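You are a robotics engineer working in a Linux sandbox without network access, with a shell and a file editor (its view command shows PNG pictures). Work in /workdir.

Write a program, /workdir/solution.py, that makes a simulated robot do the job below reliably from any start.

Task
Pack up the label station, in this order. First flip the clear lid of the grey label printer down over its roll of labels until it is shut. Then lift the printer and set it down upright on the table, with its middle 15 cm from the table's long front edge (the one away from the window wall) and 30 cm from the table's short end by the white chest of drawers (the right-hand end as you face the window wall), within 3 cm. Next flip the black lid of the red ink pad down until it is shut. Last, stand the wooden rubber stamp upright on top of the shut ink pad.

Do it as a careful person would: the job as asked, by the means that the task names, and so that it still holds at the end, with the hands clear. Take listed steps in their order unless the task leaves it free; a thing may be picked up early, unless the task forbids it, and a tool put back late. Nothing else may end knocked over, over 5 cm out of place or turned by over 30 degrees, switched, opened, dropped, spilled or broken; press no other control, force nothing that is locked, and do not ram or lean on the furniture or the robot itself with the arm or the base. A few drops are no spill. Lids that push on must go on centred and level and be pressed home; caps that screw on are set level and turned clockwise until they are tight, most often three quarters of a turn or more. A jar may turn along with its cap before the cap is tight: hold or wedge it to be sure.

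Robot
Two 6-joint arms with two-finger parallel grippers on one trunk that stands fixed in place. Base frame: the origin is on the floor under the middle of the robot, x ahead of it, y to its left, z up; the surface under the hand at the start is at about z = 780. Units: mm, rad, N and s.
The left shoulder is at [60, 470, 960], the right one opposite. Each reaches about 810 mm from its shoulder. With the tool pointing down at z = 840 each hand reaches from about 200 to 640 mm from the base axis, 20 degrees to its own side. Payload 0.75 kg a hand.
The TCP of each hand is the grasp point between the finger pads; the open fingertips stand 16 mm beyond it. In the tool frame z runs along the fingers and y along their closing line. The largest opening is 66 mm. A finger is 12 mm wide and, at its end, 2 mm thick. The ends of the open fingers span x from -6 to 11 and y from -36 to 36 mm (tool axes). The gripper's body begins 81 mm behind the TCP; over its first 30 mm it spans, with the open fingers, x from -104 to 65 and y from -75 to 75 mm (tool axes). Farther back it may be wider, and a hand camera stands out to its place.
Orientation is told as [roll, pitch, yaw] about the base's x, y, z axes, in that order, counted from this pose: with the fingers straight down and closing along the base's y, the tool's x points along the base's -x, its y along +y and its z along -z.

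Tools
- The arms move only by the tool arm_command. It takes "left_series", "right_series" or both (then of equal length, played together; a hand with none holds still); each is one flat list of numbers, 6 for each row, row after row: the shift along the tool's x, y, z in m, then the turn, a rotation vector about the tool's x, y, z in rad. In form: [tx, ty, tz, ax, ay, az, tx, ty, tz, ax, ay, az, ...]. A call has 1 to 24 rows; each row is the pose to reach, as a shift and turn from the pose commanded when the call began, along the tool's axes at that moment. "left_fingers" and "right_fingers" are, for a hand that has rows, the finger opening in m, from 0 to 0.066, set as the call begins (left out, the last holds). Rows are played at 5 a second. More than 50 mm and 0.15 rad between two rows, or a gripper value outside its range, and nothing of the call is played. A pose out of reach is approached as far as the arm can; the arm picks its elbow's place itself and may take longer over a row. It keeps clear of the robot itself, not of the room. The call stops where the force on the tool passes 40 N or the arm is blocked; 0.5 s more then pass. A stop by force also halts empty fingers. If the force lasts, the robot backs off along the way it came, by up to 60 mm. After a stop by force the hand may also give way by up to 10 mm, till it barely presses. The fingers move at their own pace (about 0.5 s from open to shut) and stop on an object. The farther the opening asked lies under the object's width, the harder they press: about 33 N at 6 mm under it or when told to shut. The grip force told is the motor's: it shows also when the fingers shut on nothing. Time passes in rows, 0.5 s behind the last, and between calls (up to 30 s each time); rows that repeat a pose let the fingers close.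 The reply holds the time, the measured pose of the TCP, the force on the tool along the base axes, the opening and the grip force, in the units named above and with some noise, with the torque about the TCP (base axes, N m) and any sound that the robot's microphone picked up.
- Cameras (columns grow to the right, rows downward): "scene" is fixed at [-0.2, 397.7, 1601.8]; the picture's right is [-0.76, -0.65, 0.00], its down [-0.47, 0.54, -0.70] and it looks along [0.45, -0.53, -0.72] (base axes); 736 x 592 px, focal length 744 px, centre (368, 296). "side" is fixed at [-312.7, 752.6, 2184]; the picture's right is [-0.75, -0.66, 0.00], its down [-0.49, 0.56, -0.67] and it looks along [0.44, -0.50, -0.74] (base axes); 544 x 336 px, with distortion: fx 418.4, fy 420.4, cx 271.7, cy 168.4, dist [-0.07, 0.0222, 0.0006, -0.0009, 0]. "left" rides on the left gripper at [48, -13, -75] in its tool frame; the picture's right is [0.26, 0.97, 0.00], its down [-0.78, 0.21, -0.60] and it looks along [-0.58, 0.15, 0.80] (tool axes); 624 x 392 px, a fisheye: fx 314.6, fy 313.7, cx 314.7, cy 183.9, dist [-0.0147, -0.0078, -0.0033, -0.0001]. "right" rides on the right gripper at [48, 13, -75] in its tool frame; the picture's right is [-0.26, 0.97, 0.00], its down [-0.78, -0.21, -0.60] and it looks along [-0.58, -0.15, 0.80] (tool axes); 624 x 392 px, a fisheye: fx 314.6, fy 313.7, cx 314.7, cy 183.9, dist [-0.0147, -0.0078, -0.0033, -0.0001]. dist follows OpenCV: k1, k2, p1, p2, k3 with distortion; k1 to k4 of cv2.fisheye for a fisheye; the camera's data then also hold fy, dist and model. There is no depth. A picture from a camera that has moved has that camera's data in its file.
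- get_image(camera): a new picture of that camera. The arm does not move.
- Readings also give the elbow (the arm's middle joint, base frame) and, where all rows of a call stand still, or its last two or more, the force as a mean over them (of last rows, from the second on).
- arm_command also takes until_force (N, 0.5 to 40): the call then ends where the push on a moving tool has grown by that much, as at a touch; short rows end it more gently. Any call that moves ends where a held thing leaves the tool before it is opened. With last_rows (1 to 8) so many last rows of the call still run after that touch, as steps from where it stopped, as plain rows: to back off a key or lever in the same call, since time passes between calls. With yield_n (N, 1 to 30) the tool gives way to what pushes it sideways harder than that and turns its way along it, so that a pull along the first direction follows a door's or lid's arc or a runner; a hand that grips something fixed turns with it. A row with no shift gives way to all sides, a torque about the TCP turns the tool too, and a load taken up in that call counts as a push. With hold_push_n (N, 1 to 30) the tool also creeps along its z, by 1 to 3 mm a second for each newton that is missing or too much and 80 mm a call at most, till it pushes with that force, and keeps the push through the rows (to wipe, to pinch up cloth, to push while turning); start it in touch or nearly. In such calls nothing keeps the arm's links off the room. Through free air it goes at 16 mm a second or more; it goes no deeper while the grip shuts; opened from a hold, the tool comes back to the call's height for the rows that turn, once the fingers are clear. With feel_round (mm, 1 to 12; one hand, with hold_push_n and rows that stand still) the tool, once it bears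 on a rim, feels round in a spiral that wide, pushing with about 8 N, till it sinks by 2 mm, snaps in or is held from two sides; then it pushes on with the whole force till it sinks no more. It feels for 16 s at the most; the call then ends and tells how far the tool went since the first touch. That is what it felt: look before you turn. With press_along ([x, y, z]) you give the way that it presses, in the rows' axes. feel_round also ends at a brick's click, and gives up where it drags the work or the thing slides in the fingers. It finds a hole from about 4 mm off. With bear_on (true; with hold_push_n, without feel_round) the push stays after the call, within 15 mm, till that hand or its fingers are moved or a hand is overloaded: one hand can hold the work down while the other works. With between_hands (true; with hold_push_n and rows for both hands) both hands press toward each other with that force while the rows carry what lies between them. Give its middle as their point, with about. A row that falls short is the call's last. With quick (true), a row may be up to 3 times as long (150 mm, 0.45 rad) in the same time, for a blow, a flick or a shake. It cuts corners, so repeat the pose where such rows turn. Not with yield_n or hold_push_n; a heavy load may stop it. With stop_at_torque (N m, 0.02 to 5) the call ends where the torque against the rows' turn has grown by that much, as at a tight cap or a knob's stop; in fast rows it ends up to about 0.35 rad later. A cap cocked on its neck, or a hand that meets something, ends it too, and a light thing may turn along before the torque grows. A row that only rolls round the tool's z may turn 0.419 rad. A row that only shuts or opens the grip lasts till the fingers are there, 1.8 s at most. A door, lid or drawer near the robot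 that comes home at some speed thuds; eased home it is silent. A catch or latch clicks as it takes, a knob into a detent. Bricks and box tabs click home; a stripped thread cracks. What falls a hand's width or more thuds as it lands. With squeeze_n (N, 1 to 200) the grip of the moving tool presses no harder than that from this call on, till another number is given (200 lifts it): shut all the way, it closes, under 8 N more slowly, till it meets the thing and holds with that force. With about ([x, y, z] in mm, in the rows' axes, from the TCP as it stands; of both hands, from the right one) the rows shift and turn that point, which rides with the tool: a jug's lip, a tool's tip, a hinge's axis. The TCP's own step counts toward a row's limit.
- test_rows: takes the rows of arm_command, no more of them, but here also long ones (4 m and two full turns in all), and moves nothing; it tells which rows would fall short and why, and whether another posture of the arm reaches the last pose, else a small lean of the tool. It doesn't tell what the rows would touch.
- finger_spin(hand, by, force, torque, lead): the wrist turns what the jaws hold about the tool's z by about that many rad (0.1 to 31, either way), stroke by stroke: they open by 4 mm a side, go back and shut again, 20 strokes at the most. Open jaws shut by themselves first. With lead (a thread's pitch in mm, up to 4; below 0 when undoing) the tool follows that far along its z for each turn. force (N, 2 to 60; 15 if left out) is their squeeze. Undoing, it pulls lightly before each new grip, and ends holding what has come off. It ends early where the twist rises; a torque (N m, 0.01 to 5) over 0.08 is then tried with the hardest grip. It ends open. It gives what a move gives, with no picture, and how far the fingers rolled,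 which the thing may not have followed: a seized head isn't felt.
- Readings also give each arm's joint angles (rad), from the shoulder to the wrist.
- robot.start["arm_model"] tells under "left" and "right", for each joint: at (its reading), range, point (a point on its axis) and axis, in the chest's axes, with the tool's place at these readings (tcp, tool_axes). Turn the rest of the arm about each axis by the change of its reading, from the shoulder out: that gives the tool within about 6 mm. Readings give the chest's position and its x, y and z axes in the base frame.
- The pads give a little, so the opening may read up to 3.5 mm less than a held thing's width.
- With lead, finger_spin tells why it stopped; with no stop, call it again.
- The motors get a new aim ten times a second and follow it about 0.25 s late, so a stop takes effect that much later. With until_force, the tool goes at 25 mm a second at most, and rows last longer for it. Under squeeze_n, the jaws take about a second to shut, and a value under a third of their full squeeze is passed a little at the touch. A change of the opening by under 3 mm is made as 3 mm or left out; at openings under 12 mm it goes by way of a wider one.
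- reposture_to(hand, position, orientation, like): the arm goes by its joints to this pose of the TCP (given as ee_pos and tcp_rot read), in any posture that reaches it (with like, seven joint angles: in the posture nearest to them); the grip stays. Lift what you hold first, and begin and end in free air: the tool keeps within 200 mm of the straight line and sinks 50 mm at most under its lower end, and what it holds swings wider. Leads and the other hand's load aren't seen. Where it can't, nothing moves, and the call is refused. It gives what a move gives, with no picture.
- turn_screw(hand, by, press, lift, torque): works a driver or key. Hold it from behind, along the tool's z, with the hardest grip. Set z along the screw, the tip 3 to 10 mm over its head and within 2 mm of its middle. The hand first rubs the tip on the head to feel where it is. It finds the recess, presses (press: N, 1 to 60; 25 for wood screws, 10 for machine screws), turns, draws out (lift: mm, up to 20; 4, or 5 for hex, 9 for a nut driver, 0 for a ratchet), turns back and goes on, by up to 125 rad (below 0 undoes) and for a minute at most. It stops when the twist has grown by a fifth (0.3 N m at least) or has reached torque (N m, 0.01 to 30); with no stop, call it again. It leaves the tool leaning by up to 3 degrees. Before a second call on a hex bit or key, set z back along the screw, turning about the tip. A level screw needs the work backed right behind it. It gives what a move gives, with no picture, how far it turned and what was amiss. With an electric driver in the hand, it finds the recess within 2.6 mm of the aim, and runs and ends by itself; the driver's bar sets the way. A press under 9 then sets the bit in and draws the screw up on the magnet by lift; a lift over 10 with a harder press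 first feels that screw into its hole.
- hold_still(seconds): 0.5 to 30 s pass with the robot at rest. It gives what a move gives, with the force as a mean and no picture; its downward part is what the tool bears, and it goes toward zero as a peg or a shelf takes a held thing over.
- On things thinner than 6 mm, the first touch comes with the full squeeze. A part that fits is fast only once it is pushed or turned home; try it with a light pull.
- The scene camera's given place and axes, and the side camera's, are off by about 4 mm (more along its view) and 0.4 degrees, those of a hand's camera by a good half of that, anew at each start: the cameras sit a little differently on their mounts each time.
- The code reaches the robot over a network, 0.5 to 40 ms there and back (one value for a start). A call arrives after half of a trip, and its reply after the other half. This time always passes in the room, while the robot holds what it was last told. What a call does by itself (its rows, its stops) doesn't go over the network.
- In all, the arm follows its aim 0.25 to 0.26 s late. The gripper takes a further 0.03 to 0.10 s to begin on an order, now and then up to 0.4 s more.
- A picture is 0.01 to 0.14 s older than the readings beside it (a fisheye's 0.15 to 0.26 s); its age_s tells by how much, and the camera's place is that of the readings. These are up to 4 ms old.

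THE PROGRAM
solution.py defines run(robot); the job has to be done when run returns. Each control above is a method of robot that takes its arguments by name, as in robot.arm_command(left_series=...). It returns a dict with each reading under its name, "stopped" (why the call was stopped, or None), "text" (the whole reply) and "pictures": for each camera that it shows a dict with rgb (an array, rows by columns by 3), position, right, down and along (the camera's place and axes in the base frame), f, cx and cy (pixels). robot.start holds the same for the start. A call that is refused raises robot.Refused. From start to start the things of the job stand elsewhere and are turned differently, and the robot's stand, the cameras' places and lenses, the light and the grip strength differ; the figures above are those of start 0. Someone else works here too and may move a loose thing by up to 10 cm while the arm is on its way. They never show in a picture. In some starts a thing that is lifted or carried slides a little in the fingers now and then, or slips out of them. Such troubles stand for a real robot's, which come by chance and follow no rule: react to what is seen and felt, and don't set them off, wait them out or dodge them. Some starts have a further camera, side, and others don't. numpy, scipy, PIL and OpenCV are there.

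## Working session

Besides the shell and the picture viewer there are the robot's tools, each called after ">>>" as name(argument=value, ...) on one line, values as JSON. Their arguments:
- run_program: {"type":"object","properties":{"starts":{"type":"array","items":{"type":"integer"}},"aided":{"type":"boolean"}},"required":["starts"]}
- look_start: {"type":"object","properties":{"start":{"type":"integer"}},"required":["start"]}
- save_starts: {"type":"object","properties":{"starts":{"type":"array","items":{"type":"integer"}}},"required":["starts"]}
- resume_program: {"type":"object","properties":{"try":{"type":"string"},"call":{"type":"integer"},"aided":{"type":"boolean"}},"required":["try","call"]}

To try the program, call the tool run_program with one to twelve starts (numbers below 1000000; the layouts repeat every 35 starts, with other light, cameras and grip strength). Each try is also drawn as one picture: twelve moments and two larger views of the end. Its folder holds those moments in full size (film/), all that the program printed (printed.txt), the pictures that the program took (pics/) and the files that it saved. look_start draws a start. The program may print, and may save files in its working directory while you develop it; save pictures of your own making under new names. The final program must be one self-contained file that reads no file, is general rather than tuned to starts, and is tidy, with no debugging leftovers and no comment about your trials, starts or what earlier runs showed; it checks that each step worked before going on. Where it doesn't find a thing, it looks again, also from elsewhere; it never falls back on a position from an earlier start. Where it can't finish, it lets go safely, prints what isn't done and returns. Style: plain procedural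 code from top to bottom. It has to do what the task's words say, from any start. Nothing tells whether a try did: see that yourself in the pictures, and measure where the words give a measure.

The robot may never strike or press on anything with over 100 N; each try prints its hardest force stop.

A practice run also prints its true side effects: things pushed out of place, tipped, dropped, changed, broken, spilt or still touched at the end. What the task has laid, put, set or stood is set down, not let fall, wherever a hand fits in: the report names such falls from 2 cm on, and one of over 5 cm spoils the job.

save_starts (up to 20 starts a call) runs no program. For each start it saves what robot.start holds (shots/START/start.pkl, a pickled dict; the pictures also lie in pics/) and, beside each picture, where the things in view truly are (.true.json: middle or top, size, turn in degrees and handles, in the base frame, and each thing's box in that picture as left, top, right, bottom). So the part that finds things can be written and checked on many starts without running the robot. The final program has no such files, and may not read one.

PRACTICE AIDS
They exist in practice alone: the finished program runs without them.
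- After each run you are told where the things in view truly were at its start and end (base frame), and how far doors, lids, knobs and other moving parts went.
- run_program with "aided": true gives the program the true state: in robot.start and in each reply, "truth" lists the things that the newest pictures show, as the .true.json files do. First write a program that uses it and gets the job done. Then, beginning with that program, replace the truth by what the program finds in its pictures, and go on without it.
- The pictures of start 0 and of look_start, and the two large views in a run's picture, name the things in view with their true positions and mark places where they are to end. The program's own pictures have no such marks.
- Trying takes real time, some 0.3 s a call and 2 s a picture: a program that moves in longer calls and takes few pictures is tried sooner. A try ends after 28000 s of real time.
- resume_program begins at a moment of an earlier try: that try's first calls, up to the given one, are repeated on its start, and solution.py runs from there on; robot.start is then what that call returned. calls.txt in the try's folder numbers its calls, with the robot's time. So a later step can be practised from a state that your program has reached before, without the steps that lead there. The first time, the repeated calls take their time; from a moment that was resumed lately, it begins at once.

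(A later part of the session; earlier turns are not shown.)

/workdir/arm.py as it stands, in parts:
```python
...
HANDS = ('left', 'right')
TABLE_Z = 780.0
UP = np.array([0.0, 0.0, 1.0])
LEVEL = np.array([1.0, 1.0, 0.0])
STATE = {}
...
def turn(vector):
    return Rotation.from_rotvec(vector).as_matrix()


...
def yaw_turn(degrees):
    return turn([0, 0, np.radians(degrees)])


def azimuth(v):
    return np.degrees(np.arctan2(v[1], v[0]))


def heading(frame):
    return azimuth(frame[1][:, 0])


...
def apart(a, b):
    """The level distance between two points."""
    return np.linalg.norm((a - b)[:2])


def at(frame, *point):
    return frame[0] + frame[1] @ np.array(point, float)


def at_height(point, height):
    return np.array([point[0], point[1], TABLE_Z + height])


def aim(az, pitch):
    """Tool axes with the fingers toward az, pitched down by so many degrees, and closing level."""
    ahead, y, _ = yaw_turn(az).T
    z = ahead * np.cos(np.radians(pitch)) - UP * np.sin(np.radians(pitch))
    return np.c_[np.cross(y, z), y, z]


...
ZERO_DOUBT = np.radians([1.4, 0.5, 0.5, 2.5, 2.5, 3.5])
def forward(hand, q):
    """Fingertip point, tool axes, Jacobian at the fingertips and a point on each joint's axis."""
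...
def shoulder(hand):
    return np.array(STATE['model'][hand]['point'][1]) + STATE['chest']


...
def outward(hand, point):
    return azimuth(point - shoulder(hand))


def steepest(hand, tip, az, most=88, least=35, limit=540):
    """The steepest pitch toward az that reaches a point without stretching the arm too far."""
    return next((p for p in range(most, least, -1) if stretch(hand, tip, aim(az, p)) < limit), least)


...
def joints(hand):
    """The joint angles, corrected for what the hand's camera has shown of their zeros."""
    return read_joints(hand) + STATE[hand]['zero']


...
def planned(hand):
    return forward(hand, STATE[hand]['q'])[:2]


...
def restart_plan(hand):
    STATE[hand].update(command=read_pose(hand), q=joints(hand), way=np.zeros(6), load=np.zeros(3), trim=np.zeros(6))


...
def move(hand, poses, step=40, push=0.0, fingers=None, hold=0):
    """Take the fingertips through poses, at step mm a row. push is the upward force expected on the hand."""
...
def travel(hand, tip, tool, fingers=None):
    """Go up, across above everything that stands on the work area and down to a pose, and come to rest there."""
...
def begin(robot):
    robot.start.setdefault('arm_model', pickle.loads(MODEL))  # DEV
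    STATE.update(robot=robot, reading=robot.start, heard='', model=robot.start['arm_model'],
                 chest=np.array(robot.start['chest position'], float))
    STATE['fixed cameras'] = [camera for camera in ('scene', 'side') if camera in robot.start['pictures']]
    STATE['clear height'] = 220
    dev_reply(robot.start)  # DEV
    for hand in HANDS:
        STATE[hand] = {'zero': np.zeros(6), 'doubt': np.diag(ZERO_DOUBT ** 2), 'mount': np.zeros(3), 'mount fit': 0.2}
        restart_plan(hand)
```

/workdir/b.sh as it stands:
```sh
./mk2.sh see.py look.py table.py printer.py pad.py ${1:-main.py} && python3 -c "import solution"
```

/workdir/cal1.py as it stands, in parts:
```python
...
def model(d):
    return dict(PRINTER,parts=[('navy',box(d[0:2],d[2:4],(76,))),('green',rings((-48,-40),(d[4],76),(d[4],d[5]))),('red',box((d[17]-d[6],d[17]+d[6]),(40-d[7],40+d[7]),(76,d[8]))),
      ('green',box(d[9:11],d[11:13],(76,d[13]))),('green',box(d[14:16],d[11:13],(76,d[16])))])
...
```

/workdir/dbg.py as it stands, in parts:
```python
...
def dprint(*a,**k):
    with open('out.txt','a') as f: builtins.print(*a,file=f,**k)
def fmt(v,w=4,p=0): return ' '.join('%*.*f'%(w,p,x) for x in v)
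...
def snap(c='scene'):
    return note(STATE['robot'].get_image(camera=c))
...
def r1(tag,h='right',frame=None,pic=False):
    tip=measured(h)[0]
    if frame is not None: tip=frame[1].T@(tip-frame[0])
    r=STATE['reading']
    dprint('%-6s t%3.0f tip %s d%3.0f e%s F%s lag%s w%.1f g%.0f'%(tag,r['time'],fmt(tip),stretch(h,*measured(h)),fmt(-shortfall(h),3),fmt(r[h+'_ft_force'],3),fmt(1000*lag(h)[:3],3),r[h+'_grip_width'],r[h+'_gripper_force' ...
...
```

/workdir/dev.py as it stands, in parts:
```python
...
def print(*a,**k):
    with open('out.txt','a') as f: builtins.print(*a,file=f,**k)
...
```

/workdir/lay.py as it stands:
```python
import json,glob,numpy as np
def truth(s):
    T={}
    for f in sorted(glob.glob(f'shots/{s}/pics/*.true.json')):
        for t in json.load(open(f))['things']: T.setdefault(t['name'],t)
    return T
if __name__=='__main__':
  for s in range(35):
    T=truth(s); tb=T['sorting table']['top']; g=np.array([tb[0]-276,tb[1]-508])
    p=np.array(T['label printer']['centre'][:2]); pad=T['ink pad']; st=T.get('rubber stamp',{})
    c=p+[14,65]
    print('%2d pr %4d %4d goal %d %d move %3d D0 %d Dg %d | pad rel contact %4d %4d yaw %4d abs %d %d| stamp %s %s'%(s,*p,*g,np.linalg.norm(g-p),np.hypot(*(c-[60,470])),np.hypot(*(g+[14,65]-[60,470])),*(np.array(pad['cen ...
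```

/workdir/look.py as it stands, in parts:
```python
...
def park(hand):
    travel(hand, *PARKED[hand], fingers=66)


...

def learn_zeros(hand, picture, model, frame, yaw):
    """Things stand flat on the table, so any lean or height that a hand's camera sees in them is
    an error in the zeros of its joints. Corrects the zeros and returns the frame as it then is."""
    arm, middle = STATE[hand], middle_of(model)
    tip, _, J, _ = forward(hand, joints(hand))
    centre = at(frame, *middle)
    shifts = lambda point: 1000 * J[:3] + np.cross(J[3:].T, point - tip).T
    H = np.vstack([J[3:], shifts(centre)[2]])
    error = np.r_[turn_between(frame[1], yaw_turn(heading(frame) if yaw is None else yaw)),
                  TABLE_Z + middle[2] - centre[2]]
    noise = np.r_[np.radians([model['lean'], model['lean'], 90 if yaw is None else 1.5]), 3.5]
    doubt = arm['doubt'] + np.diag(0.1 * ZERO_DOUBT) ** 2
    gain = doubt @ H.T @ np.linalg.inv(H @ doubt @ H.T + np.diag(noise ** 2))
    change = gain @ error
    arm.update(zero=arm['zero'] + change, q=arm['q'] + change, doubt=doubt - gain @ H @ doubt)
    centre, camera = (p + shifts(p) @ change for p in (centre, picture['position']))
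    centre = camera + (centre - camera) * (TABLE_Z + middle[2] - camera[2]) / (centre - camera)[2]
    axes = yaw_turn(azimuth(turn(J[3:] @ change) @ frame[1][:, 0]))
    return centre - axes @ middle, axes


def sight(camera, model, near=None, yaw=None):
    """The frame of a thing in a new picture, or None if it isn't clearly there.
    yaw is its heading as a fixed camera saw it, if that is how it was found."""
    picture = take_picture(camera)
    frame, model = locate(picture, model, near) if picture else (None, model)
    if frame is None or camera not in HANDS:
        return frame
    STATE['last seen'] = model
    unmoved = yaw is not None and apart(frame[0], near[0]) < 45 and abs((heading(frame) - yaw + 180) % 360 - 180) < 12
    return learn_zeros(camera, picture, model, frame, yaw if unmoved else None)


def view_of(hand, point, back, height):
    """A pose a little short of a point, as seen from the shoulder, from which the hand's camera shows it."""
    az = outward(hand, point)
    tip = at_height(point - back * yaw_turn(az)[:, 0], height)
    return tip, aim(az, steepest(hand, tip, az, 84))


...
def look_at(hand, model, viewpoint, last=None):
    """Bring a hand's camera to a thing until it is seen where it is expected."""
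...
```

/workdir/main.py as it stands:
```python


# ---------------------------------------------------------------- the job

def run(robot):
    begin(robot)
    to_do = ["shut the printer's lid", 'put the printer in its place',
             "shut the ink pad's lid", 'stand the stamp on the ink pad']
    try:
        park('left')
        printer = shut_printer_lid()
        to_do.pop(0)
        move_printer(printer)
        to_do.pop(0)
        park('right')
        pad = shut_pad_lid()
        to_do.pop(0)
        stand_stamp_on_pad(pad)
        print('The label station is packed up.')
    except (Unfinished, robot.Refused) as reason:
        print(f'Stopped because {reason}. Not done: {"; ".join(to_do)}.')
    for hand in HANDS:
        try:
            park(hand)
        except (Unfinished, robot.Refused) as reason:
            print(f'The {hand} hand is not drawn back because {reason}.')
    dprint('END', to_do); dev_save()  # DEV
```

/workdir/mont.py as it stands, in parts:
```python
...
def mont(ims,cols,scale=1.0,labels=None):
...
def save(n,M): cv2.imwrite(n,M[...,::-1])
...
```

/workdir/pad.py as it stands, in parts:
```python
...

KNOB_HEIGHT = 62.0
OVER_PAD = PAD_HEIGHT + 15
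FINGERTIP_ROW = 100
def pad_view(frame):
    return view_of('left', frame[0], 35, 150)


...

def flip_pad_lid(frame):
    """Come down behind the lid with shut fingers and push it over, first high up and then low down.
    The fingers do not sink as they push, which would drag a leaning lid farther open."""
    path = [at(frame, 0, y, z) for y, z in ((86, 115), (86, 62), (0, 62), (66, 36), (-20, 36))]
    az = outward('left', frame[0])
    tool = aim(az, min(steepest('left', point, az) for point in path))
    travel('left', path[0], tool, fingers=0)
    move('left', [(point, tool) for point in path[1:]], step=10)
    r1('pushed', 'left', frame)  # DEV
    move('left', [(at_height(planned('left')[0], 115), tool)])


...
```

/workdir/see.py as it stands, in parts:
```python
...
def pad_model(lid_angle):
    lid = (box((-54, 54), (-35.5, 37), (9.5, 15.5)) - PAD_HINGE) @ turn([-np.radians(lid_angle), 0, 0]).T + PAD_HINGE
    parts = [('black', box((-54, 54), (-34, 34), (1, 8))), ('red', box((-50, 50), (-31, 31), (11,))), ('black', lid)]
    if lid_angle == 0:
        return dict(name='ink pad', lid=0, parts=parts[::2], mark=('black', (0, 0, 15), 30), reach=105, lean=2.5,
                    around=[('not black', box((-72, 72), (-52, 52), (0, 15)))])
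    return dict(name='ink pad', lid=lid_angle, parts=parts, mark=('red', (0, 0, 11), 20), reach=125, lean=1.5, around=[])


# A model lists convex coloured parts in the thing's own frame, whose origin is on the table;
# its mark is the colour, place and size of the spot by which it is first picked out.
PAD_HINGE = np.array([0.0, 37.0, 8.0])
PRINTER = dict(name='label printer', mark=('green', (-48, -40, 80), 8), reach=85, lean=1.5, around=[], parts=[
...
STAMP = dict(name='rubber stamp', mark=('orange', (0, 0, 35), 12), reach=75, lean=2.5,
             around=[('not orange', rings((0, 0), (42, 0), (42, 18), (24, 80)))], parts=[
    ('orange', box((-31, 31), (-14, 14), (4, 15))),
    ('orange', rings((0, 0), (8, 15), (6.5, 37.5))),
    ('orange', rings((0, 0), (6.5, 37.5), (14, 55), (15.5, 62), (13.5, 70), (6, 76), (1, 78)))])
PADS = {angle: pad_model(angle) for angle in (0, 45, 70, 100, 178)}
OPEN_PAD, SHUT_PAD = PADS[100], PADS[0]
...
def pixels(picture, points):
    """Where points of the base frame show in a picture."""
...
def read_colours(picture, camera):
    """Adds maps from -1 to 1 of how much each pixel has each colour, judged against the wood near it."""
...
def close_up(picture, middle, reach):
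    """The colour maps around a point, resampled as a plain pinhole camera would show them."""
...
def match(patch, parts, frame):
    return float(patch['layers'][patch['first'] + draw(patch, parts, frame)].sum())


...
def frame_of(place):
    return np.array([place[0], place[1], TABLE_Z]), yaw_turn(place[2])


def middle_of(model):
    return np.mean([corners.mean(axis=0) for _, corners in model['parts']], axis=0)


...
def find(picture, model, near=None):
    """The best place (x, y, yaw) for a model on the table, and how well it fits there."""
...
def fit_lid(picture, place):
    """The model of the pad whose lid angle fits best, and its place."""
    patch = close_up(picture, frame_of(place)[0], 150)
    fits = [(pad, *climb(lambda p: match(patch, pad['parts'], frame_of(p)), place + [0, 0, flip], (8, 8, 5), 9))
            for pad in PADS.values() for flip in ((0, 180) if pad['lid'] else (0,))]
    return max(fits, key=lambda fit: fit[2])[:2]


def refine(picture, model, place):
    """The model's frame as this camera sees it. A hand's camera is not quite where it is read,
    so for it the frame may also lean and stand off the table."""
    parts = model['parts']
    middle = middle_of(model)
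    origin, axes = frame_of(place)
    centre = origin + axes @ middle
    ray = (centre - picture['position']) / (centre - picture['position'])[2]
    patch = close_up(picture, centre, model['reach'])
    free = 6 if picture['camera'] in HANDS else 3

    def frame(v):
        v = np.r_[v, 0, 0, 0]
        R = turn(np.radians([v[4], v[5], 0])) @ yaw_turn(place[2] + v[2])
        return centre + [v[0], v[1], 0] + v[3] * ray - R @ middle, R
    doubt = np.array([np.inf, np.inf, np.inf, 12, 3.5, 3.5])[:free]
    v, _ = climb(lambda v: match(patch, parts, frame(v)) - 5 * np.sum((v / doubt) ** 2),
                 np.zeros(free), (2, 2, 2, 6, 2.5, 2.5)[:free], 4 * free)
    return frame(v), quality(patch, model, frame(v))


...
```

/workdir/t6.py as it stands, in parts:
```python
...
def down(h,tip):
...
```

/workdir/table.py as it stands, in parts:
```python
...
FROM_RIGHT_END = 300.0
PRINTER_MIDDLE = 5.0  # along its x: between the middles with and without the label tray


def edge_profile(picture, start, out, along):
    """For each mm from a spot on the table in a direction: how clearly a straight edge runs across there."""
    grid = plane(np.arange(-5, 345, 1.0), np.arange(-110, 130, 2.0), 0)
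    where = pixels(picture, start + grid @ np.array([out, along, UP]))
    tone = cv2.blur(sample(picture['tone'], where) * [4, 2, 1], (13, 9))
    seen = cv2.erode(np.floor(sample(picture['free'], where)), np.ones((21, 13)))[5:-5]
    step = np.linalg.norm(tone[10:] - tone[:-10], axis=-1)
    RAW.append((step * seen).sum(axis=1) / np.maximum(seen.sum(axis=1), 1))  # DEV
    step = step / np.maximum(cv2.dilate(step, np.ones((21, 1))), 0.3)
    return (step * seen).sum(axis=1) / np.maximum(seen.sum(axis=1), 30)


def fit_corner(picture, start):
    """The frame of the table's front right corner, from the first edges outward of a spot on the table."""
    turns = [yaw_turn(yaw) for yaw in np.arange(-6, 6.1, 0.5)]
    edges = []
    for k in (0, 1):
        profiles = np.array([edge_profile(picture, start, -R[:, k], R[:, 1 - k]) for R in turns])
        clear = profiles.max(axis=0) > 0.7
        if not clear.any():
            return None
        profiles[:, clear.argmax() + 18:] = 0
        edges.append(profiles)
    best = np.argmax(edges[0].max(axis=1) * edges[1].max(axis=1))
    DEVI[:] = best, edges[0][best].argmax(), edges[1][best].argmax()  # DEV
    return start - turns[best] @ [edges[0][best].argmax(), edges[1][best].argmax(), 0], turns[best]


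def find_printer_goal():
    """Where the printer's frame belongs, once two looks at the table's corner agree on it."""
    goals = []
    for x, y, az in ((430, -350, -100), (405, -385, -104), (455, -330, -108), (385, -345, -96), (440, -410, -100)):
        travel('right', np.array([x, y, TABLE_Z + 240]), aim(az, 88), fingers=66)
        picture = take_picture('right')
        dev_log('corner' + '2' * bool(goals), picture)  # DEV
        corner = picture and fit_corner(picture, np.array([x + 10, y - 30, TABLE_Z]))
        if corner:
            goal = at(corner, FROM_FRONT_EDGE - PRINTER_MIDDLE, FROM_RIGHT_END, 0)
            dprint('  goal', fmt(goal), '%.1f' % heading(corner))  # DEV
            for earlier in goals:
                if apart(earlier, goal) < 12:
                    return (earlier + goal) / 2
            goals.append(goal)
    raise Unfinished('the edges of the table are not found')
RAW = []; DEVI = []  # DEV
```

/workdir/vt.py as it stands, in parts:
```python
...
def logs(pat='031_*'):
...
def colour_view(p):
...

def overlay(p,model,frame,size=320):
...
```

```bash
cd /workdir && cat > t18.py <<'E'
exec(open('vt.py').read())
L=[l for l in logs('059_start4073') if l['hand']=='left' and l['tag'] in('ink pad red',)]
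ims=[]
for l in L[:2]:
    p=read_colours(l['pic'],'left')
    place,q=find(p,OPEN_PAD); 
    for a in (100,178):
        f,q=refine(p,PADS[a],place); print(a,q,f[0],np.degrees(np.arccos(f[1][2,2])),match(close_up(p,frame_of(place)[0],150),PADS[a]['parts'],f))
        ims+= [overlay(p,PADS[a],f,392)]
    ims+=[colour_view(p)[:,116:508]]
save('v/a.png',mont(ims,3))
E
python3 t18.py
```

```text
100 0.8953919815332572 [409.3  72.  767.9] 1.5333099447725418 3618.110107421875
178 0.8967937896682229 [410.   71.6 768.7] 4.566548841695953 3385.7548828125
100 0.9049827153193682 [394.8  83.7 783. ] 1.5760365870254993 4155.75390625
178 0.9091819938189153 [395.7  82.7 782.9] 5.198160661913289 3885.40673828125
```

View /workdir/v/a.png

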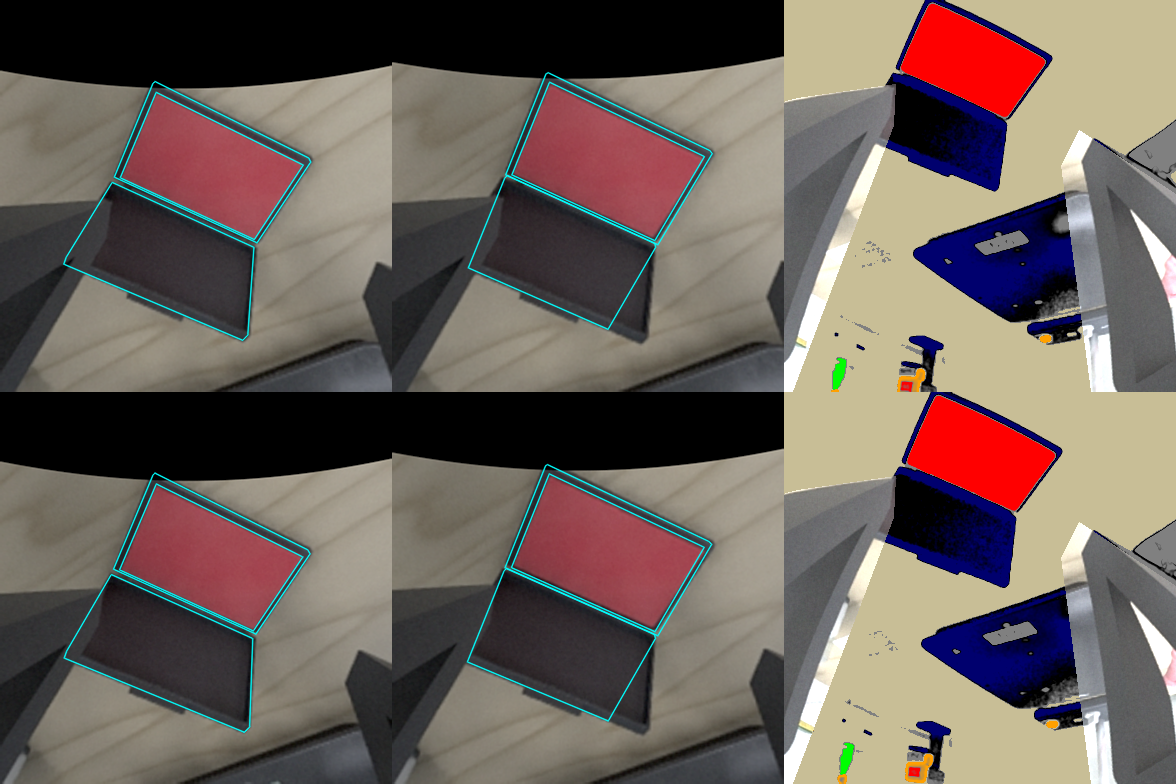

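```bash
cd /workdir && mkdir -p old/c1 && cp arm.py see.py look.py table.py printer.py pad.py main.py old/c1/ && python3 - <<'E'
import re
def sub(f,a,b):
    s=open(f).read(); assert s.count(a)==1,(f,a,s.count(a)); open(f,'w').write(s.replace(a,b))
sub('see.py',"reach=105, lean=2.5,","reach=105, lean=None,")
sub('see.py',"""# its mark is the colour, place and size of the spot by which it is first picked out.
""","""# its mark is the colour, place and size of the spot by which it is first picked out;
# lean is how many degrees its lean may be misjudged, or None if its outline does not show it.
""")
sub('see.py',"""    return max(fits, key=lambda fit: fit[2])[:2]
""","""    likely = [fit[:2] for fit in sorted(fits, key=lambda fit: -fit[2])[:3]]
    return max(likely, key=lambda fit: match(patch, fit[0]['parts'], refine(picture, *fit)[0]))
""")
sub('see.py',"free = 6 if picture['camera'] in HANDS else 3","free = 6 if picture['camera'] in HANDS and model['lean'] else 3")
sub('look.py','''def learn_zeros(hand, picture, model, frame, yaw):
    """Things stand flat on the table, so any lean or height that a hand's camera sees in them is
    an error in the zeros of its joints. Corrects the zeros and returns the frame as it then is."""
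    arm, middle = STATE[hand], middle_of(model)
    tip, _, J, _ = forward(hand, joints(hand))
    centre = at(frame, *middle)
    shifts = lambda point: 1000 * J[:3] + np.cross(J[3:].T, point - tip).T
    H = np.vstack([J[3:], shifts(centre)[2]])
''','''def joint_effect(hand, point):
    """How a point that rides with the hand shifts and turns for each rad of each joint."""
    tip, _, J, _ = forward(hand, joints(hand))
    return np.vstack([1000 * J[:3] + np.cross(J[3:].T, point - tip).T, J[3:]])


def learn_zeros(hand, picture, model, frame, yaw):
    """Things stand flat on the table, so any lean or height that a hand's camera sees in them is an error in
    the zeros of its joints. Corrects the zeros and the frames seen earlier; returns this frame as it then is."""
    arm, middle = STATE[hand], middle_of(model)
    centre = at(frame, *middle)
    H = joint_effect(hand, centre)[[3, 4, 5, 2]]
''')
sub('look.py','''    arm.update(zero=arm['zero'] + change, q=arm['q'] + change, doubt=doubt - gain @ H @ doubt)
    centre, camera = (p + shifts(p) @ change for p in (centre, picture['position']))
    centre = camera + (centre - camera) * (TABLE_Z + middle[2] - camera[2]) / (centre - camera)[2]
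    axes = yaw_turn(azimuth(turn(J[3:] @ change) @ frame[1][:, 0]))
    return centre - axes @ middle, axes
''','''    centre, camera = (p + joint_effect(hand, p)[:3] @ change for p in (centre, picture['position']))
    arm.update(zero=arm['zero'] + change, q=arm['q'] + change, doubt=doubt - gain @ H @ doubt)
    for (origin, axes), effect in arm['seen']:
        origin += effect[:3] @ change * LEVEL
        axes[:] = turn(effect[5] @ change * UP) @ axes
    centre = camera + (centre - camera) * (TABLE_Z + middle[2] - camera[2]) / (centre - camera)[2]
    axes = yaw_turn(azimuth(turn(H[:3] @ change) @ frame[1][:, 0]))
    return centre - axes @ middle, axes
''')
sub('look.py','''    return learn_zeros(camera, picture, model, frame, yaw if unmoved else None)
''','''    if model['lean']:
        frame = learn_zeros(camera, picture, model, frame, yaw if unmoved else None)
    STATE[camera]['seen'].append((frame, joint_effect(camera, frame[0])))
    dprint('    ->', fmt(frame[0][:2]), '%.0f' % heading(frame))  # DEV
    return frame
''')
sub('arm.py',"""STATE[hand] = {'zero': np.zeros(6), 'doubt': np.diag(ZERO_DOUBT ** 2), 'mount': np.zeros(3), 'mount fit': 0.2}""",
"""STATE[hand] = {'zero': np.zeros(6), 'doubt': np.diag(ZERO_DOUBT ** 2), 'seen': [],
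                       'mount': np.zeros(3), 'mount fit': 0.2}""")
sub('pad.py',"return view_of('left', frame[0], 35, 150)","return view_of('left', frame[0], 55, 150)")
E
python3 lay.py | sed -n '14p;19p;7p'; cat > t19.py <<'E'
exec(open('vt.py').read()); exec(open('table.py').read())
ims=[]
for s in (4043,4066):
  for l in logs('059_start%d'%s):
    if l['tag'].startswith('corner'):
        p=read_colours(l['pic'],'right')
        k=len(ims)%3; x,y=((430,-350),(405,-385),(455,-330))[k]
        st=np.array([x+10,y-30,780.]); c=fit_corner(p,st)
        im=(255*(p['rgb']/255.)**0.7).astype(np.uint8).copy()
        for d in ((400,0,0),(0,400,0)):
            px=pixels(p,np.linspace(c[0],at(c,*d),40)); 
            for q in px: cv2.circle(im,tuple(int(v) for v in q),1,(0,255,255),-1)
        tb=tr0(s%35)['sorting table']['top']; print(s,fmt(c[0]),heading(c),'true',tb[0]-426,tb[1]-808, np.degrees(l['zero']['right']))
        ims.append(im)
save('v/a.png',mont(ims,3))
E
python3 t19.py
```

```text
 6 pr  444  -71 goal 480 -251 move 183 D0 620 Dg 786 | pad rel contact   39   85 yaw  149 abs 497 79| stamp [524.0, 258.0] -112.0
13 pr  317 -125 goal 380 -250 move 139 D0 595 Dg 735 | pad rel contact   76  126 yaw -150 abs 407 66| stamp [283.0, 319.0] -146.0
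18 pr  458 -188 goal 480 -250 move  65 D0 722 Dg 785 | pad rel contact  -93  207 yaw  -89 abs 379 84| stamp [543.0, 353.0] -40.0
4043  337 -565  780 1.5000000000000002 true 330.0 -550.0 [-0.2 -0.1 -0.  -2.1 -0.4  0.8]
4043  337 -588  780 1.5000000000000002 true 330.0 -550.0 [-0.2 -0.1 -0.  -2.1 -0.4  0.8]
4043  336 -552  780 1.0 true 330.0 -550.0 [-0.2 -0.1 -0.  -2.1 -0.4  0.8]
4066  336 -547  780 0.0 true 330.0 -551.0 [-0.7  0.1  0.   2.  -0.2  4.7]
4066  336 -598  780 0.0 true 330.0 -551.0 [-0.7  0.1  0.   2.  -0.2  4.7]
4066  339 -548  780 0.5 true 330.0 -551.0 [-0.7  0.1  0.   2.  -0.2  4.7]
```

View /workdir/v/a.png

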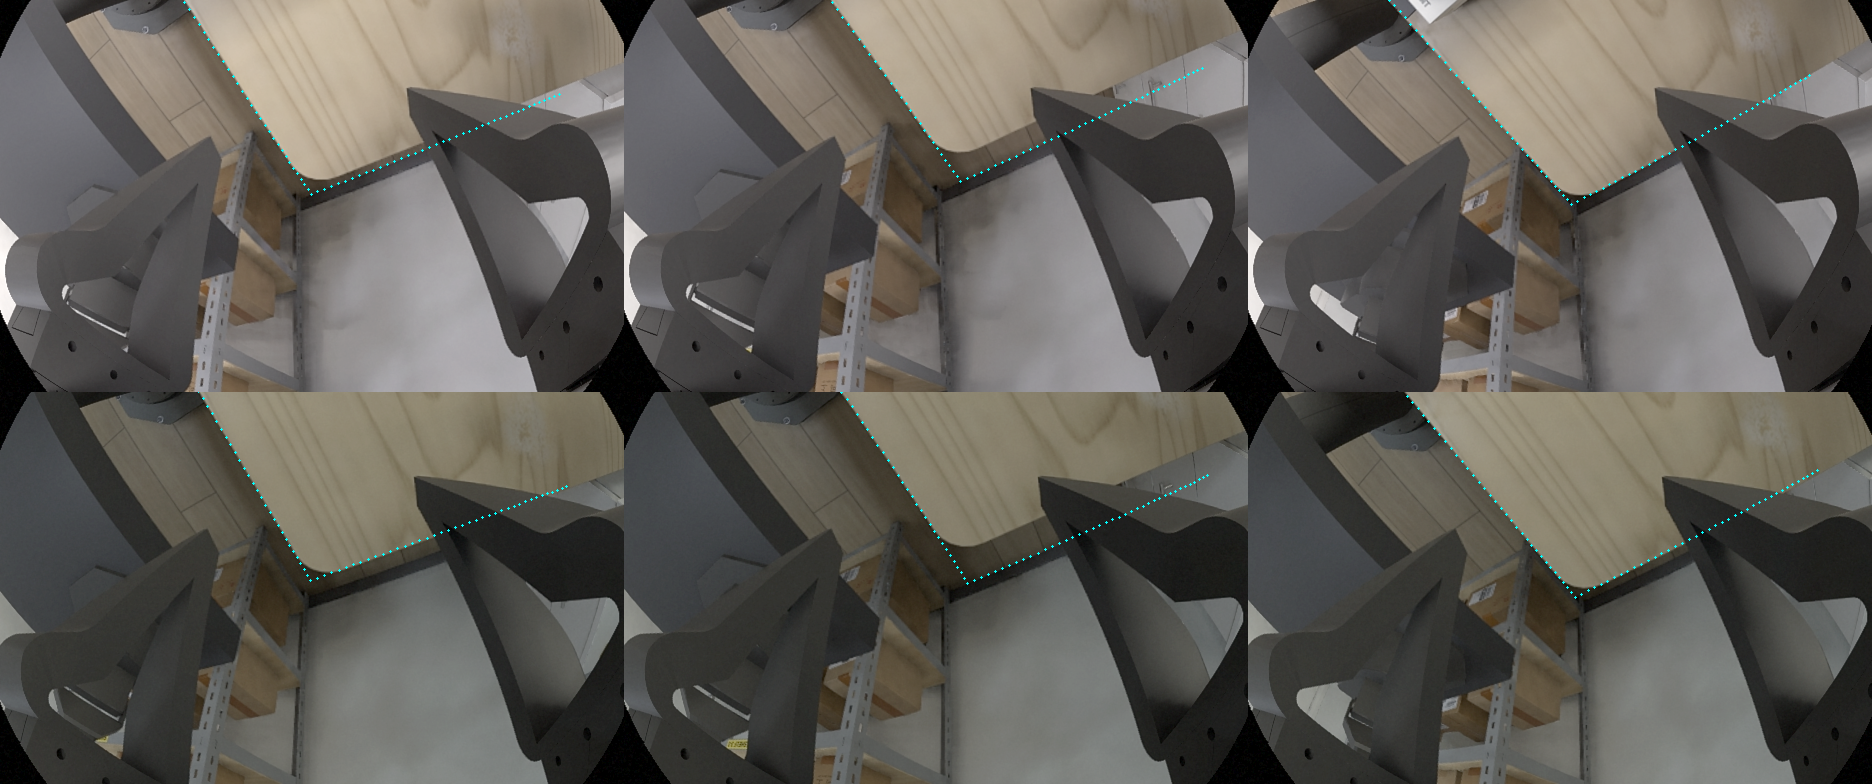

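```bash
cd /workdir && python3 - <<'E'
s=open('table.py').read()
a=s.index('def fit_corner'); b=s.index('def find_printer_goal')
s=s[:a]+'''def first_edge(picture, spot, axis):
    """The profiles, one for each trial turn of the table, up to the first clear edge against an axis."""
    profiles = np.array([edge_profile(picture, spot, -R[:, axis], R[:, 1 - axis]) for R in TABLE_TURNS])
    clear = profiles.max(axis=0) > 0.7
    return profiles[:, :clear.argmax() + 18] if clear.any() else None


def fit_corner(picture, spot):
    """The frame of the table's front right corner, from the first edges outward of a spot on the table."""
    front = first_edge(picture, spot, 0)
    if front is None:
        return None
    inner = spot + [160 - front.shape[1], 0, 0]
    end = first_edge(picture, inner, 1)
    if end is None:
        return None
    best = np.argmax(front.max(axis=1) * end.max(axis=1))
    R = TABLE_TURNS[best]
    DEVI[:] = front[best].max(), end[best].max()  # DEV
    return R @ [spot @ R[:, 0] - front[best].argmax(), inner @ R[:, 1] - end[best].argmax(), TABLE_Z], R


'''+s[b:]
s=s.replace("""PRINTER_MIDDLE = 5.0  # along its x: between the middles with and without the label tray
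""","""PRINTER_MIDDLE = 5.0  # along its x: between the middles with and without the label tray
TABLE_TURNS = [yaw_turn(yaw) for yaw in np.arange(-6, 6.1, 0.5)]
""")
s=s.replace("    RAW.append((step * seen).sum(axis=1) / np.maximum(seen.sum(axis=1), 1))  # DEV\n","").replace("RAW = []; ","")
open('table.py','w').write(s)
E
cat > t20.py <<'E'
exec(open('vt.py').read()); exec(open('table.py').read())
V=((430, -350, -100), (405, -385, -104), (455, -330, -108), (385, -345, -96), (440, -410, -100))
last=None
for pat in ('046_*','047_*','059_*'):
  for l in logs(pat):
    if l['tag'].startswith('corner'):
        if l['start']!=last: k=0; print('\n%d'%l['start'],end=' ')
        last=l['start']
        p=read_colours(l['pic'],'right'); x,y,_=V[k]; k+=1
        c=fit_corner(p,np.array([x+10,y-30,780.]))
        tb=tr0(l['start']%35)['sorting table']['top']
        if c is None: print('| None',end=' '); continue
        g=at(c,150,300,0)
        print('|',fmt(g[:2]-[tb[0]-276,tb[1]-508]),'%4.1f'%heading(c),fmt(DEVI,4,2),end=' ')
E
python3 t20.py
```

```text
2003 |    4   -8  0.0 0.98 1.00 |    3   -8  0.0 0.95 0.99 
2004 |    0   -2 -1.0 1.00 1.00 |   -0   -2 -0.5 0.95 1.00 
2005 |   15    4 -1.0 0.97 1.00 |   17    2 -1.5 0.90 0.99 
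2007 |    8   -8 -2.5 0.99 1.00 |    9   -9 -2.5 0.99 1.00 
2008 |   -2  -10  0.0 1.00 1.00 |   -3   -9  0.0 1.00 1.00 
2009 |    1   -9 -1.0 0.99 1.00 |    1  -10 -1.0 1.00 0.99 
2010 |   -0    3  1.0 1.00 1.00 |    0    3  1.0 0.99 1.00 
2012 |   -4   -1 -0.5 1.00 1.00 |   -4   -0 -0.5 0.99 1.00 
2013 |   -0   -8  0.5 1.00 0.97 |   -2   -4  1.0 1.00 1.00 
2014 |   10   -7 -1.5 0.99 0.99 |   11   -6 -1.5 0.99 1.00 
3507 |    8   -0 -1.5 1.00 1.00 |    8   -2 -1.5 0.99 1.00 
3511 |    2    2  0.0 0.99 1.00 |    1    1  0.5 1.00 0.99 
3516 |    5    3  0.5 0.92 1.00 |    4    3  0.5 0.76 1.00 
3520 |    6  -12 -0.5 1.00 1.00 |    5  -13 -0.5 1.00 1.00 
3521 |    9   -0 -0.5 0.99 1.00 |    9    0  0.0 1.00 1.00 
3522 |    7   -3  1.0 0.99 0.99 |    5   -3  1.0 1.00 1.00 
3525 |    9   -2 -0.5 0.99 1.00 |    8   -3 -0.5 0.99 1.00 
3526 |    2    4  0.0 0.99 1.00 |    2    3  0.5 1.00 1.00 
3528 |    4   -4 -1.0 0.97 1.00 |    5   -5 -1.0 0.98 1.00 
3529 |    2   -4  0.5 0.97 1.00 |    3   -3  0.0 0.96 0.97 
3530 |    6   -6  0.0 0.91 1.00 |    6   -5  0.0 0.95 1.00 
3532 |    6   -4 -1.0 0.98 1.00 |    6  -12 -0.5 0.99 0.88 
3530 |   10   -8 -0.5 0.91 1.00 |    9   -7  0.0 0.94 1.00 
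4002 |   -2   -1  0.0 1.00 1.00 |   -2   -1  0.0 0.99 1.00 
4005 |    1    3 -1.5 0.99 0.99 |    2    4 -1.5 0.99 1.00 
4012 |   -2  -14  1.0 0.99 1.00 |   -3  -14  0.5 0.99 0.99 
4022 |   14   -8 -0.5 1.00 1.00 |   14   -8 -0.5 0.99 1.00 
4029 |    7   -1  0.0 1.00 1.00 |    6   -2  0.0 1.00 1.00 
4036 |  -10    5  0.0 1.00 1.00 |   -9    5 -0.5 1.00 1.00 
4043 |   -0    1  1.0 1.00 1.00 |   -2    2  1.5 0.99 1.00 |    1    0  1.0 1.00 1.00 
4051 |    3    4 -1.0 0.99 0.98 |    4    2 -0.5 0.99 0.96 
4058 |    3   -2 -1.0 0.98 1.00 |    3   -2 -1.0 0.94 1.00 
4066 |    6    3  0.0 1.00 1.00 |    6    2  0.0 0.98 1.00 |    6    4  0.5 1.00 1.00 
4073 |    1   -2  1.5 0.97 0.99 |    1   -2  1.0 0.97 1.00 
```

```bash
cd /workdir && for r in 060 061 062; do echo $r; cut -c1-150 runs/${r}_start4012/out.txt; tail -5 runs/${r}_start4012/calls.txt | cut -c1-150; done; sed -n 30,50p runs/059_start4012/calls.txt | cut -c1-120; cat mk2.sh
```

```text
060
  t 65 scene pad     q0.59 at  370   63  780 yaw   38 lean 0.0 lid 100/100 | true  369   70 yaw 37 tilt 0
  mount left -0.8 -1.2 -1.1 0.48
  t 69 left  pad     q0.87 at  368   65  775 yaw   31 lean 0.9 lid 100/100 | true  369   70 yaw 37 tilt 0 zero  0.0  0.0  0.0  0.0  0.0  0.0
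  mount left -0.5 -0.8 -0.8 0.48
  t 71 left  pad     q0.86 at  378   75  779 yaw   37 lean 0.4 lid 100/100 | true  369   70 yaw 37 tilt 0 zero -0.8 -0.3 -0.2 -0.8  0.6  4.9
[377.   74.9 780. ] 36.811369928797816
top tip    3   90  115 pad   -9    1    7 (37.0, 0) lid 100.3
go tip    5   86   65 pad   -9    1    7 (37.0, 0) lid 100.3
go tip    5   60   65 pad   -9    1    7 (37.0, 0) lid 95.3
go tip    4   39   66 pad   -9    1    7 (37.0, 0) lid 79.0
go tip    5   20   66 pad   -9    1    7 (37.0, 0) lid 61.2
go tip    6    0   65 pad   -9    1    7 (37.0, 0) lid 43.2
  >> ['heard: thud']
go tip    3   66   37 pad   25   55    7 (34.0, 0) lid -0.0
go tip    4   45   40 pad   25   55    7 (34.0, 0) lid -0.0
go tip    5   25   40 pad   25   55    7 (34.0, 0) lid -0.0
go tip    5    6   40 pad   25   55    7 (34.0, 0) lid -0.0
go tip    5  -20   41 pad   25   55    7 (34.0, 0) lid -0.0
72 86.0 s get_image
73 86.0 s get_image
74 87.1 s arm_command
75 87.1 s get_image
76 87.2 s get_image
061
  t 65 scene pad     q0.58 at  371   63  780 yaw   38 lean 0.0 lid 100/100 | true  369   70 yaw 37 tilt 0
  mount left -0.9 -1.0 -0.9 0.48
  t 69 left  pad     q0.87 at  369   66  775 yaw   31 lean 0.6 lid 100/100 | true  369   70 yaw 37 tilt 0 zero  0.0  0.0  0.0  0.0  0.0  0.0
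  mount left -1.2 -1.1 -0.8 0.48
  t 71 left  pad     q0.86 at  376   73  778 yaw   37 lean 0.9 lid 100/100 | true  369   70 yaw 37 tilt 0 zero -0.8 -0.3 -0.2 -0.3  0.6  4.8
[373.2  72.3 780. ] 37.09223204706021
top 73.9 tip    2   90  115 pad   -5    1    7 (37.0, 0) lid 100.3
go 75.6 tip    4   87   65 pad   -5    1    7 (37.0, 0) lid 100.3
go 76.8 tip    5   60   67 pad   -5    1    7 (37.0, 0) lid 95.9
go 78.0 tip    4   40   66 pad   -5    1    7 (37.0, 0) lid 79.5
go 79.1 tip    4   19   66 pad   -5    1    7 (37.0, 0) lid 60.8
go 80.3 tip    5    1   65 pad   -5    1    7 (37.0, 0) lid 42.0
  >> ['heard: thud']
go 81.7 tip    4    2  100 pad   -5    1    7 (37.0, 0) lid -0.0
go 83.4 tip    3    1  149 pad   -5    1    7 (37.0, 0) lid -0.0
go 84.2 tip    3    1  152 pad   -5    1    7 (37.0, 0) lid -0.0
go 85.0 tip    3    1  150 pad   -5    1    7 (37.0, 0) lid -0.0
go 85.7 tip    3    1  152 pad   -5    1    7 (37.0, 0) lid -0.0
go 89.5 tip    3  150  151 pad   -5    1    7 (37.0, 0) lid -0.0
go 91.0 tip    4  150  104 pad   -5    1    7 (37.0, 0) lid -0.0
go 92.4 tip    5  149   65 pad   -5    1    7 (37.0, 0) lid -0.0
go 93.6 tip    5  149   41 pad   -5    1    7 (37.0, 0) lid -0.0
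go 96.6 tip    5  151  150 pad   -5    1    7 (37.0, 0) lid -0.0
87 93.6 s get_image
88 93.6 s get_image
89 96.6 s arm_command
90 96.6 s get_image
91 96.6 s get_image
062
  t 65 scene pad     q0.58 at  371   63  780 yaw   38 lean 0.0 lid 100/100 | true  369   70 yaw 37 tilt 0
  mount left -1.1 -1.4 -0.9 0.48
  t 69 left  pad     q0.87 at  368   65  776 yaw   31 lean 0.8 lid 100/100 | true  369   70 yaw 37 tilt 0 zero  0.0  0.0  0.0  0.0  0.0  0.0
  mount left -0.2 -0.4 -0.5 0.48
  t 71 left  pad     q0.87 at  377   74  778 yaw   37 lean 0.5 lid 100/100 | true  369   70 yaw 37 tilt 0 zero -0.9 -0.3 -0.2 -0.5  0.7  5.0
[375.5  75.  780. ] 36.89645779806754
top 73.7 tip    4   89  115 pad   -8   -0    7 (37.0, 0) lid 100.3
go 75.5 tip    4   86   66 pad   -8   -0    7 (37.0, 0) lid 100.3
go 76.7 tip    5   60   66 pad   -8   -0    7 (37.0, 0) lid 96.1
go 77.8 tip    4   40   66 pad   -8   -0    7 (37.0, 0) lid 79.3
go 79.0 tip    5   20   66 pad   -8   -0    7 (37.0, 0) lid 61.0
go 80.2 tip    6    1   65 pad   -8   -0    7 (37.0, 0) lid 43.5
  >> ['heard: thud']
go 80.9 tip    5    1   66 pad   -8   -0    7 (37.0, 0) lid -0.0
go 81.7 tip    3   -0   66 pad   -8   -0    7 (37.0, 0) lid -0.0
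go 82.8 tip    4   22   54 pad   25   55    7 (35.0, 0) lid -0.0
go 84.0 tip    3   44   45 pad   25   55    7 (35.0, 0) lid -0.0
go 85.1 tip    4   66   37 pad   25   55    7 (35.0, 0) lid -0.0
go 86.3 tip    5   46   41 pad   25   55    7 (35.0, 0) lid -0.0
go 87.5 tip    5   25   39 pad   25   55    7 (35.0, 0) lid -0.0
go 88.6 tip    5    6   39 pad   25   55    7 (35.0, 0) lid -0.0
go 89.8 tip    4  -19   41 pad   25   55    7 (35.0, 0) lid -0.0
84 88.6 s get_image
85 88.7 s get_image
86 89.8 s arm_command
87 89.8 s get_image
88 89.8 s get_image
30 52.6 s arm_command
31 55.2 s arm_command
32 57.0 s arm_command
33 57.7 s arm_command
34 59.2 s arm_command
35 60.7 s arm_command
36 62.2 s arm_command
37 62.3 s get_image
38 65.0 s arm_command
39 65.1 s get_image
40 68.9 s arm_command
41 68.9 s get_image
42 71.0 s arm_command
43 71.0 s get_image
44 73.7 s arm_command
45 79.1 s arm_command
46 81.2 s arm_command
47 82.3 s arm_command
48 84.5 s arm_command
49 84.5 s get_image
50 86.8 s arm_command
#!/bin/bash
python3 - "$@" <<'P'
import pickle,sys
m=pickle.load(open('/workdir/shots/0/start.pkl','rb'))['arm_model']
s='MODEL=%r\n'%pickle.dumps(m)+open('/workdir/dbg.py').read()+open('/workdir/arm.py').read()
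for f in sys.argv[1:]: s+=open(f).read()
open('/workdir/solution.py','w').write(s)
P
```

```bash
cd /workdir && python3 - <<'E'
def sub(f,a,b):
    s=open(f).read(); assert s.count(a)==1,(f,a,s.count(a)); open(f,'w').write(s.replace(a,b))
sub('pad.py','''def flip_pad_lid(frame):
    """Come down behind the lid with shut fingers and push it over, first high up and then low down.
    The fingers do not sink as they push, which would drag a leaning lid farther open."""
    path = [at(frame, 0, y, z) for y, z in ((86, 115), (86, 62), (0, 62), (66, 36), (-20, 36))]
    az = outward('left', frame[0])
    tool = aim(az, min(steepest('left', point, az) for point in path))
    travel('left', path[0], tool, fingers=0)
    move('left', [(point, tool) for point in path[1:]], step=10)
    r1('pushed', 'left', frame)  # DEV
    move('left', [(at_height(planned('left')[0], 115), tool)])
''','''def stroke(path):
    """Come down with shut fingers, draw them along a path and lift them."""
    az = outward('left', path[0])
    tool = aim(az, min(steepest('left', point, az) for point in path))
    travel('left', at_height(path[0], 115), tool, fingers=0)
    move('left', [(point, tool) for point in path], step=10)
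    r1('pushed', 'left')  # DEV
    move('left', [(at_height(planned('left')[0], 115), tool)])


def flip_pad_lid(frame):
    """Push the lid over from behind, first high up and then low down.
    The fingers do not sink as they push, which would drag a leaning lid farther open."""
    stroke([at(frame, 0, y, z) for y, z in ((86, 62), (0, 62), (66, 36), (-20, 36))])


def nudge_pad(frame, place, stamp):
    """Push the shut pad a short way toward a place, square to one of its sides; tells if there was room to."""
    sides = [(sign * frame[1][:, k], half) for k, half in enumerate(PAD_HALF) for sign in (1, -1)]
    for out, half in sorted(sides, key=lambda side: side[0] @ (place - frame[0])):
        side, way = frame[0] + half * out + 8 * UP, min(out @ (frame[0] - place), 28)
        if way > 10 and apart(side + 25 * out, stamp[0]) > 95 and apart(side + 25 * out, shoulder('left')) < 700:
            stroke([side + 25 * out, side - (way - 5) * out, side + 10 * out])
            return True
    return False
''')
sub('pad.py',"KNOB_HEIGHT = 62.0\n","PAD_HALF = (54.0, 36.0)\nKNOB_HEIGHT = 62.0\n")
E
cat > m_p.py <<'E'
def show(tag,frame):
    T={t['name']:t for t in snap('scene').get('truth',[])+snap('left').get('truth',[])}
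    p,l=T.get('ink pad'),T.get('ink pad lid')
    dprint(tag,STATE["reading"]["time"],'pad',p and p['centre'],p and (p['yaw'],p['tilt']),'lid',l and l['now'])
def run(robot):
    robot.start['pictures']={'scene':0}
    begin(robot)
    STATE['left']['zero']=np.radians([-0.9,-0.3,-0.2,-0.5,0.7,5.0]); restart_plan('left')
    place=np.array([375.5,75,780])
    frame = look_at('left', SHUT_PAD, pad_view, (place,yaw_turn(37))); show('seen',frame)
    stamp = look_at('left', STAMP, stamp_view)
    for _ in range(5):
        if apart(frame[0],place)<10 or not nudge_pad(frame,place,stamp): break
        frame = look_at('left', SHUT_PAD, pad_view, frame); show('seen',frame)
    park('left')
E
./b.sh m_p.py
```

```text
(no output)
```

>>> resume_program(try="062_start4012", call=86, aided=true)

```text
start 4012: the program ran to its end; ended at 119 s after 19 calls; force stops 0; side effects: ink pad was pushed out of place; picture: runs/063_start4012/film.png
truly, at the start (base frame, mm): printer lid middle [558.0, -173.0, 890.0], turned to 105.0 degrees (shut 0.0, open 105.0); label printer middle [410.0, -173.0, 820.0], turned -90.0 degrees; sorting table top [706.0, 208.0, 780.0], turned -90.0 degrees; ink pad lid middle [340.0, 109.0, 822.0], turned to 100.3 degrees (shut 0.0, open 178.0); rubber stamp middle [319.0, 234.0, 819.0], turned -4.0 degrees; ink pad middle [369.0, 70.0, 787.0], turned 37.0 degrees; printer lid latch middle [397.0, -218.0, 864.0], slid to -0.0 (shut 0.0, open 6.0); print key middle [362.0, -213.0, 858.0], slid to -0.0 (shut 0.0, open 3.0); printer power switch middle [361.0, -133.0, 859.0], turned to -12.0 degrees (shut -12.0, open 12.0); label roll middle [454.0, -173.0, 828.0], turned 0.0 degrees; parcel scale tare button middle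 [655.0, -151.0, 809.0], slid to -0.0 (shut 0.0, open 2.0); delivery card middle [630.0, -310.0, 780.0], turned -90.0 degrees
truly, at the end (base frame, mm): printer lid middle [470.0, -302.0, 868.0], turned to -0.0 degrees (shut 0.0, open 105.0); label printer middle [415.0, -302.0, 820.0], turned -90.0 degrees; sorting table top [706.0, 208.0, 780.0], turned -90.0 degrees; ink pad lid middle [339.0, 118.0, 794.0], turned to -0.0 degrees (shut 0.0, open 178.0); rubber stamp middle [319.0, 234.0, 819.0], turned -4.0 degrees; ink pad middle [340.0, 117.0, 787.0], turned 36.0 degrees; print key middle [367.0, -341.0, 858.0], slid to -0.0 (shut 0.0, open 3.0); printer lid latch middle [402.0, -347.0, 864.0], slid to -0.0 (shut 0.0, open 6.0); printer power switch middle [367.0, -261.0, 859.0], turned to -12.0 degrees (shut -12.0, open 12.0); label roll middle [470.0, -302.0, 828.0], turned 180.0 degrees; delivery card middle [630.0, -310.0, 780.0], turned -90.0 degrees; mailing bag middle [697.0, 425.0, 795.0], turned -70.0 degrees
truly, parts that move: printer lid turns from 0 (shut) to 105 (open) degrees: 105 at the start, -0 to 105 on the way, -0 at the end; ink pad lid turns from 0 (shut) to 178 (open) degrees: 100.3 at the start, -0 to 100.3 on the way, -0 at the end; printer lid latch slides from 0 (shut) to 6 (open) mm: -0 at the start, -0 to -0 on the way, -0 at the end; print key slides from 0 (shut) to 3 (open) mm: -0 at the start, -0 to -0 on the way, -0 at the end; printer power switch turns from -12 (shut) to 12 (open) degrees: -12 at the start, -12 to -12 on the way, -12 at the end; parcel scale tare button slides from 0 (shut) to 2 (open) mm: -0 at the start, -0 to -0 on the way, -0 at the end
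```

```bash
cd /workdir && cut -c1-170 runs/063_start4012/out.txt; cat runs/063_start4012/printed.txt | tail -5; tail -22 runs/063_start4012/calls.txt
```

```text
  mount left -0.7 -0.7 -1.0 0.48
  t 94 left  pad     q0.74 at  371  140  780 yaw   35 lean 0.0 lid 0/0 | true  363  134 yaw 35 tilt 0 zero -0.9 -0.3 -0.2 -0.5  0.7  5.0
    ->  371  140 35
  mount left -1.3 -0.9 -1.3 0.48
  t 97 left  pad     q0.92 at  370  140  780 yaw   35 lean 0.0 lid 0/0 | true  363  134 yaw 35 tilt 0 zero -0.9 -0.3 -0.2 -0.5  0.7  5.0
    ->  370  140 35
seen 96.9 pad [363.0, 134.0, 787.0] (35.0, 0) lid -0.0
  t 97 scene stamp   q0.94 at  319  229  780 yaw  176 lean 0.0 | true  319  234 yaw -4 tilt 0
  mount left -3.1  2.3  5.4 0.36
  t101 left  stamp   q0.95 at  325  239  780 yaw   -3 lean 1.9 | true  319  234 yaw -4 tilt 0 zero -0.9 -0.3 -0.2 -0.5  0.7  5.0
    ->  320  239 -3
pushed t109 tip  420  170  795 d460 e  3  -6   7 F-14  10   2 lag  6  -0  -4 w0.0 g26 
  mount left -1.0 -0.8 -0.2 0.40
  t113 left  pad     q0.87 at  341  123  780 yaw   36 lean 0.0 lid 0/0 | true  340  117 yaw 36 tilt 0 zero -0.9 -0.3 -0.2  0.1  1.3  5.2
    ->  341  123 36
  mount left -0.7 -1.2 -1.1 0.46
  t115 left  pad     q0.91 at  342  123  780 yaw   36 lean 0.0 lid 0/0 | true  340  117 yaw 36 tilt 0 zero -0.9 -0.3 -0.2  0.1  1.3  5.2
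    ->  342  123 36
seen 115.1 pad [340.0, 117.0, 787.0] (36.0, 0) lid -0.0
84 88.6 s get_image
85 88.7 s get_image
86 89.8 s arm_command
87 93.5 s arm_command
88 93.5 s get_image
89 96.9 s arm_command
90 96.9 s get_image
91 97.8 s get_image
92 97.8 s get_image
93 97.9 s get_image
94 100.7 s arm_command
95 100.7 s get_image
96 104.1 s arm_command
97 108.6 s arm_command
98 109.9 s arm_command
99 112.7 s arm_command
100 112.7 s get_image
101 115.1 s arm_command
102 115.1 s get_image
103 116.0 s get_image
104 116.0 s get_image
105 119.2 s arm_command
```

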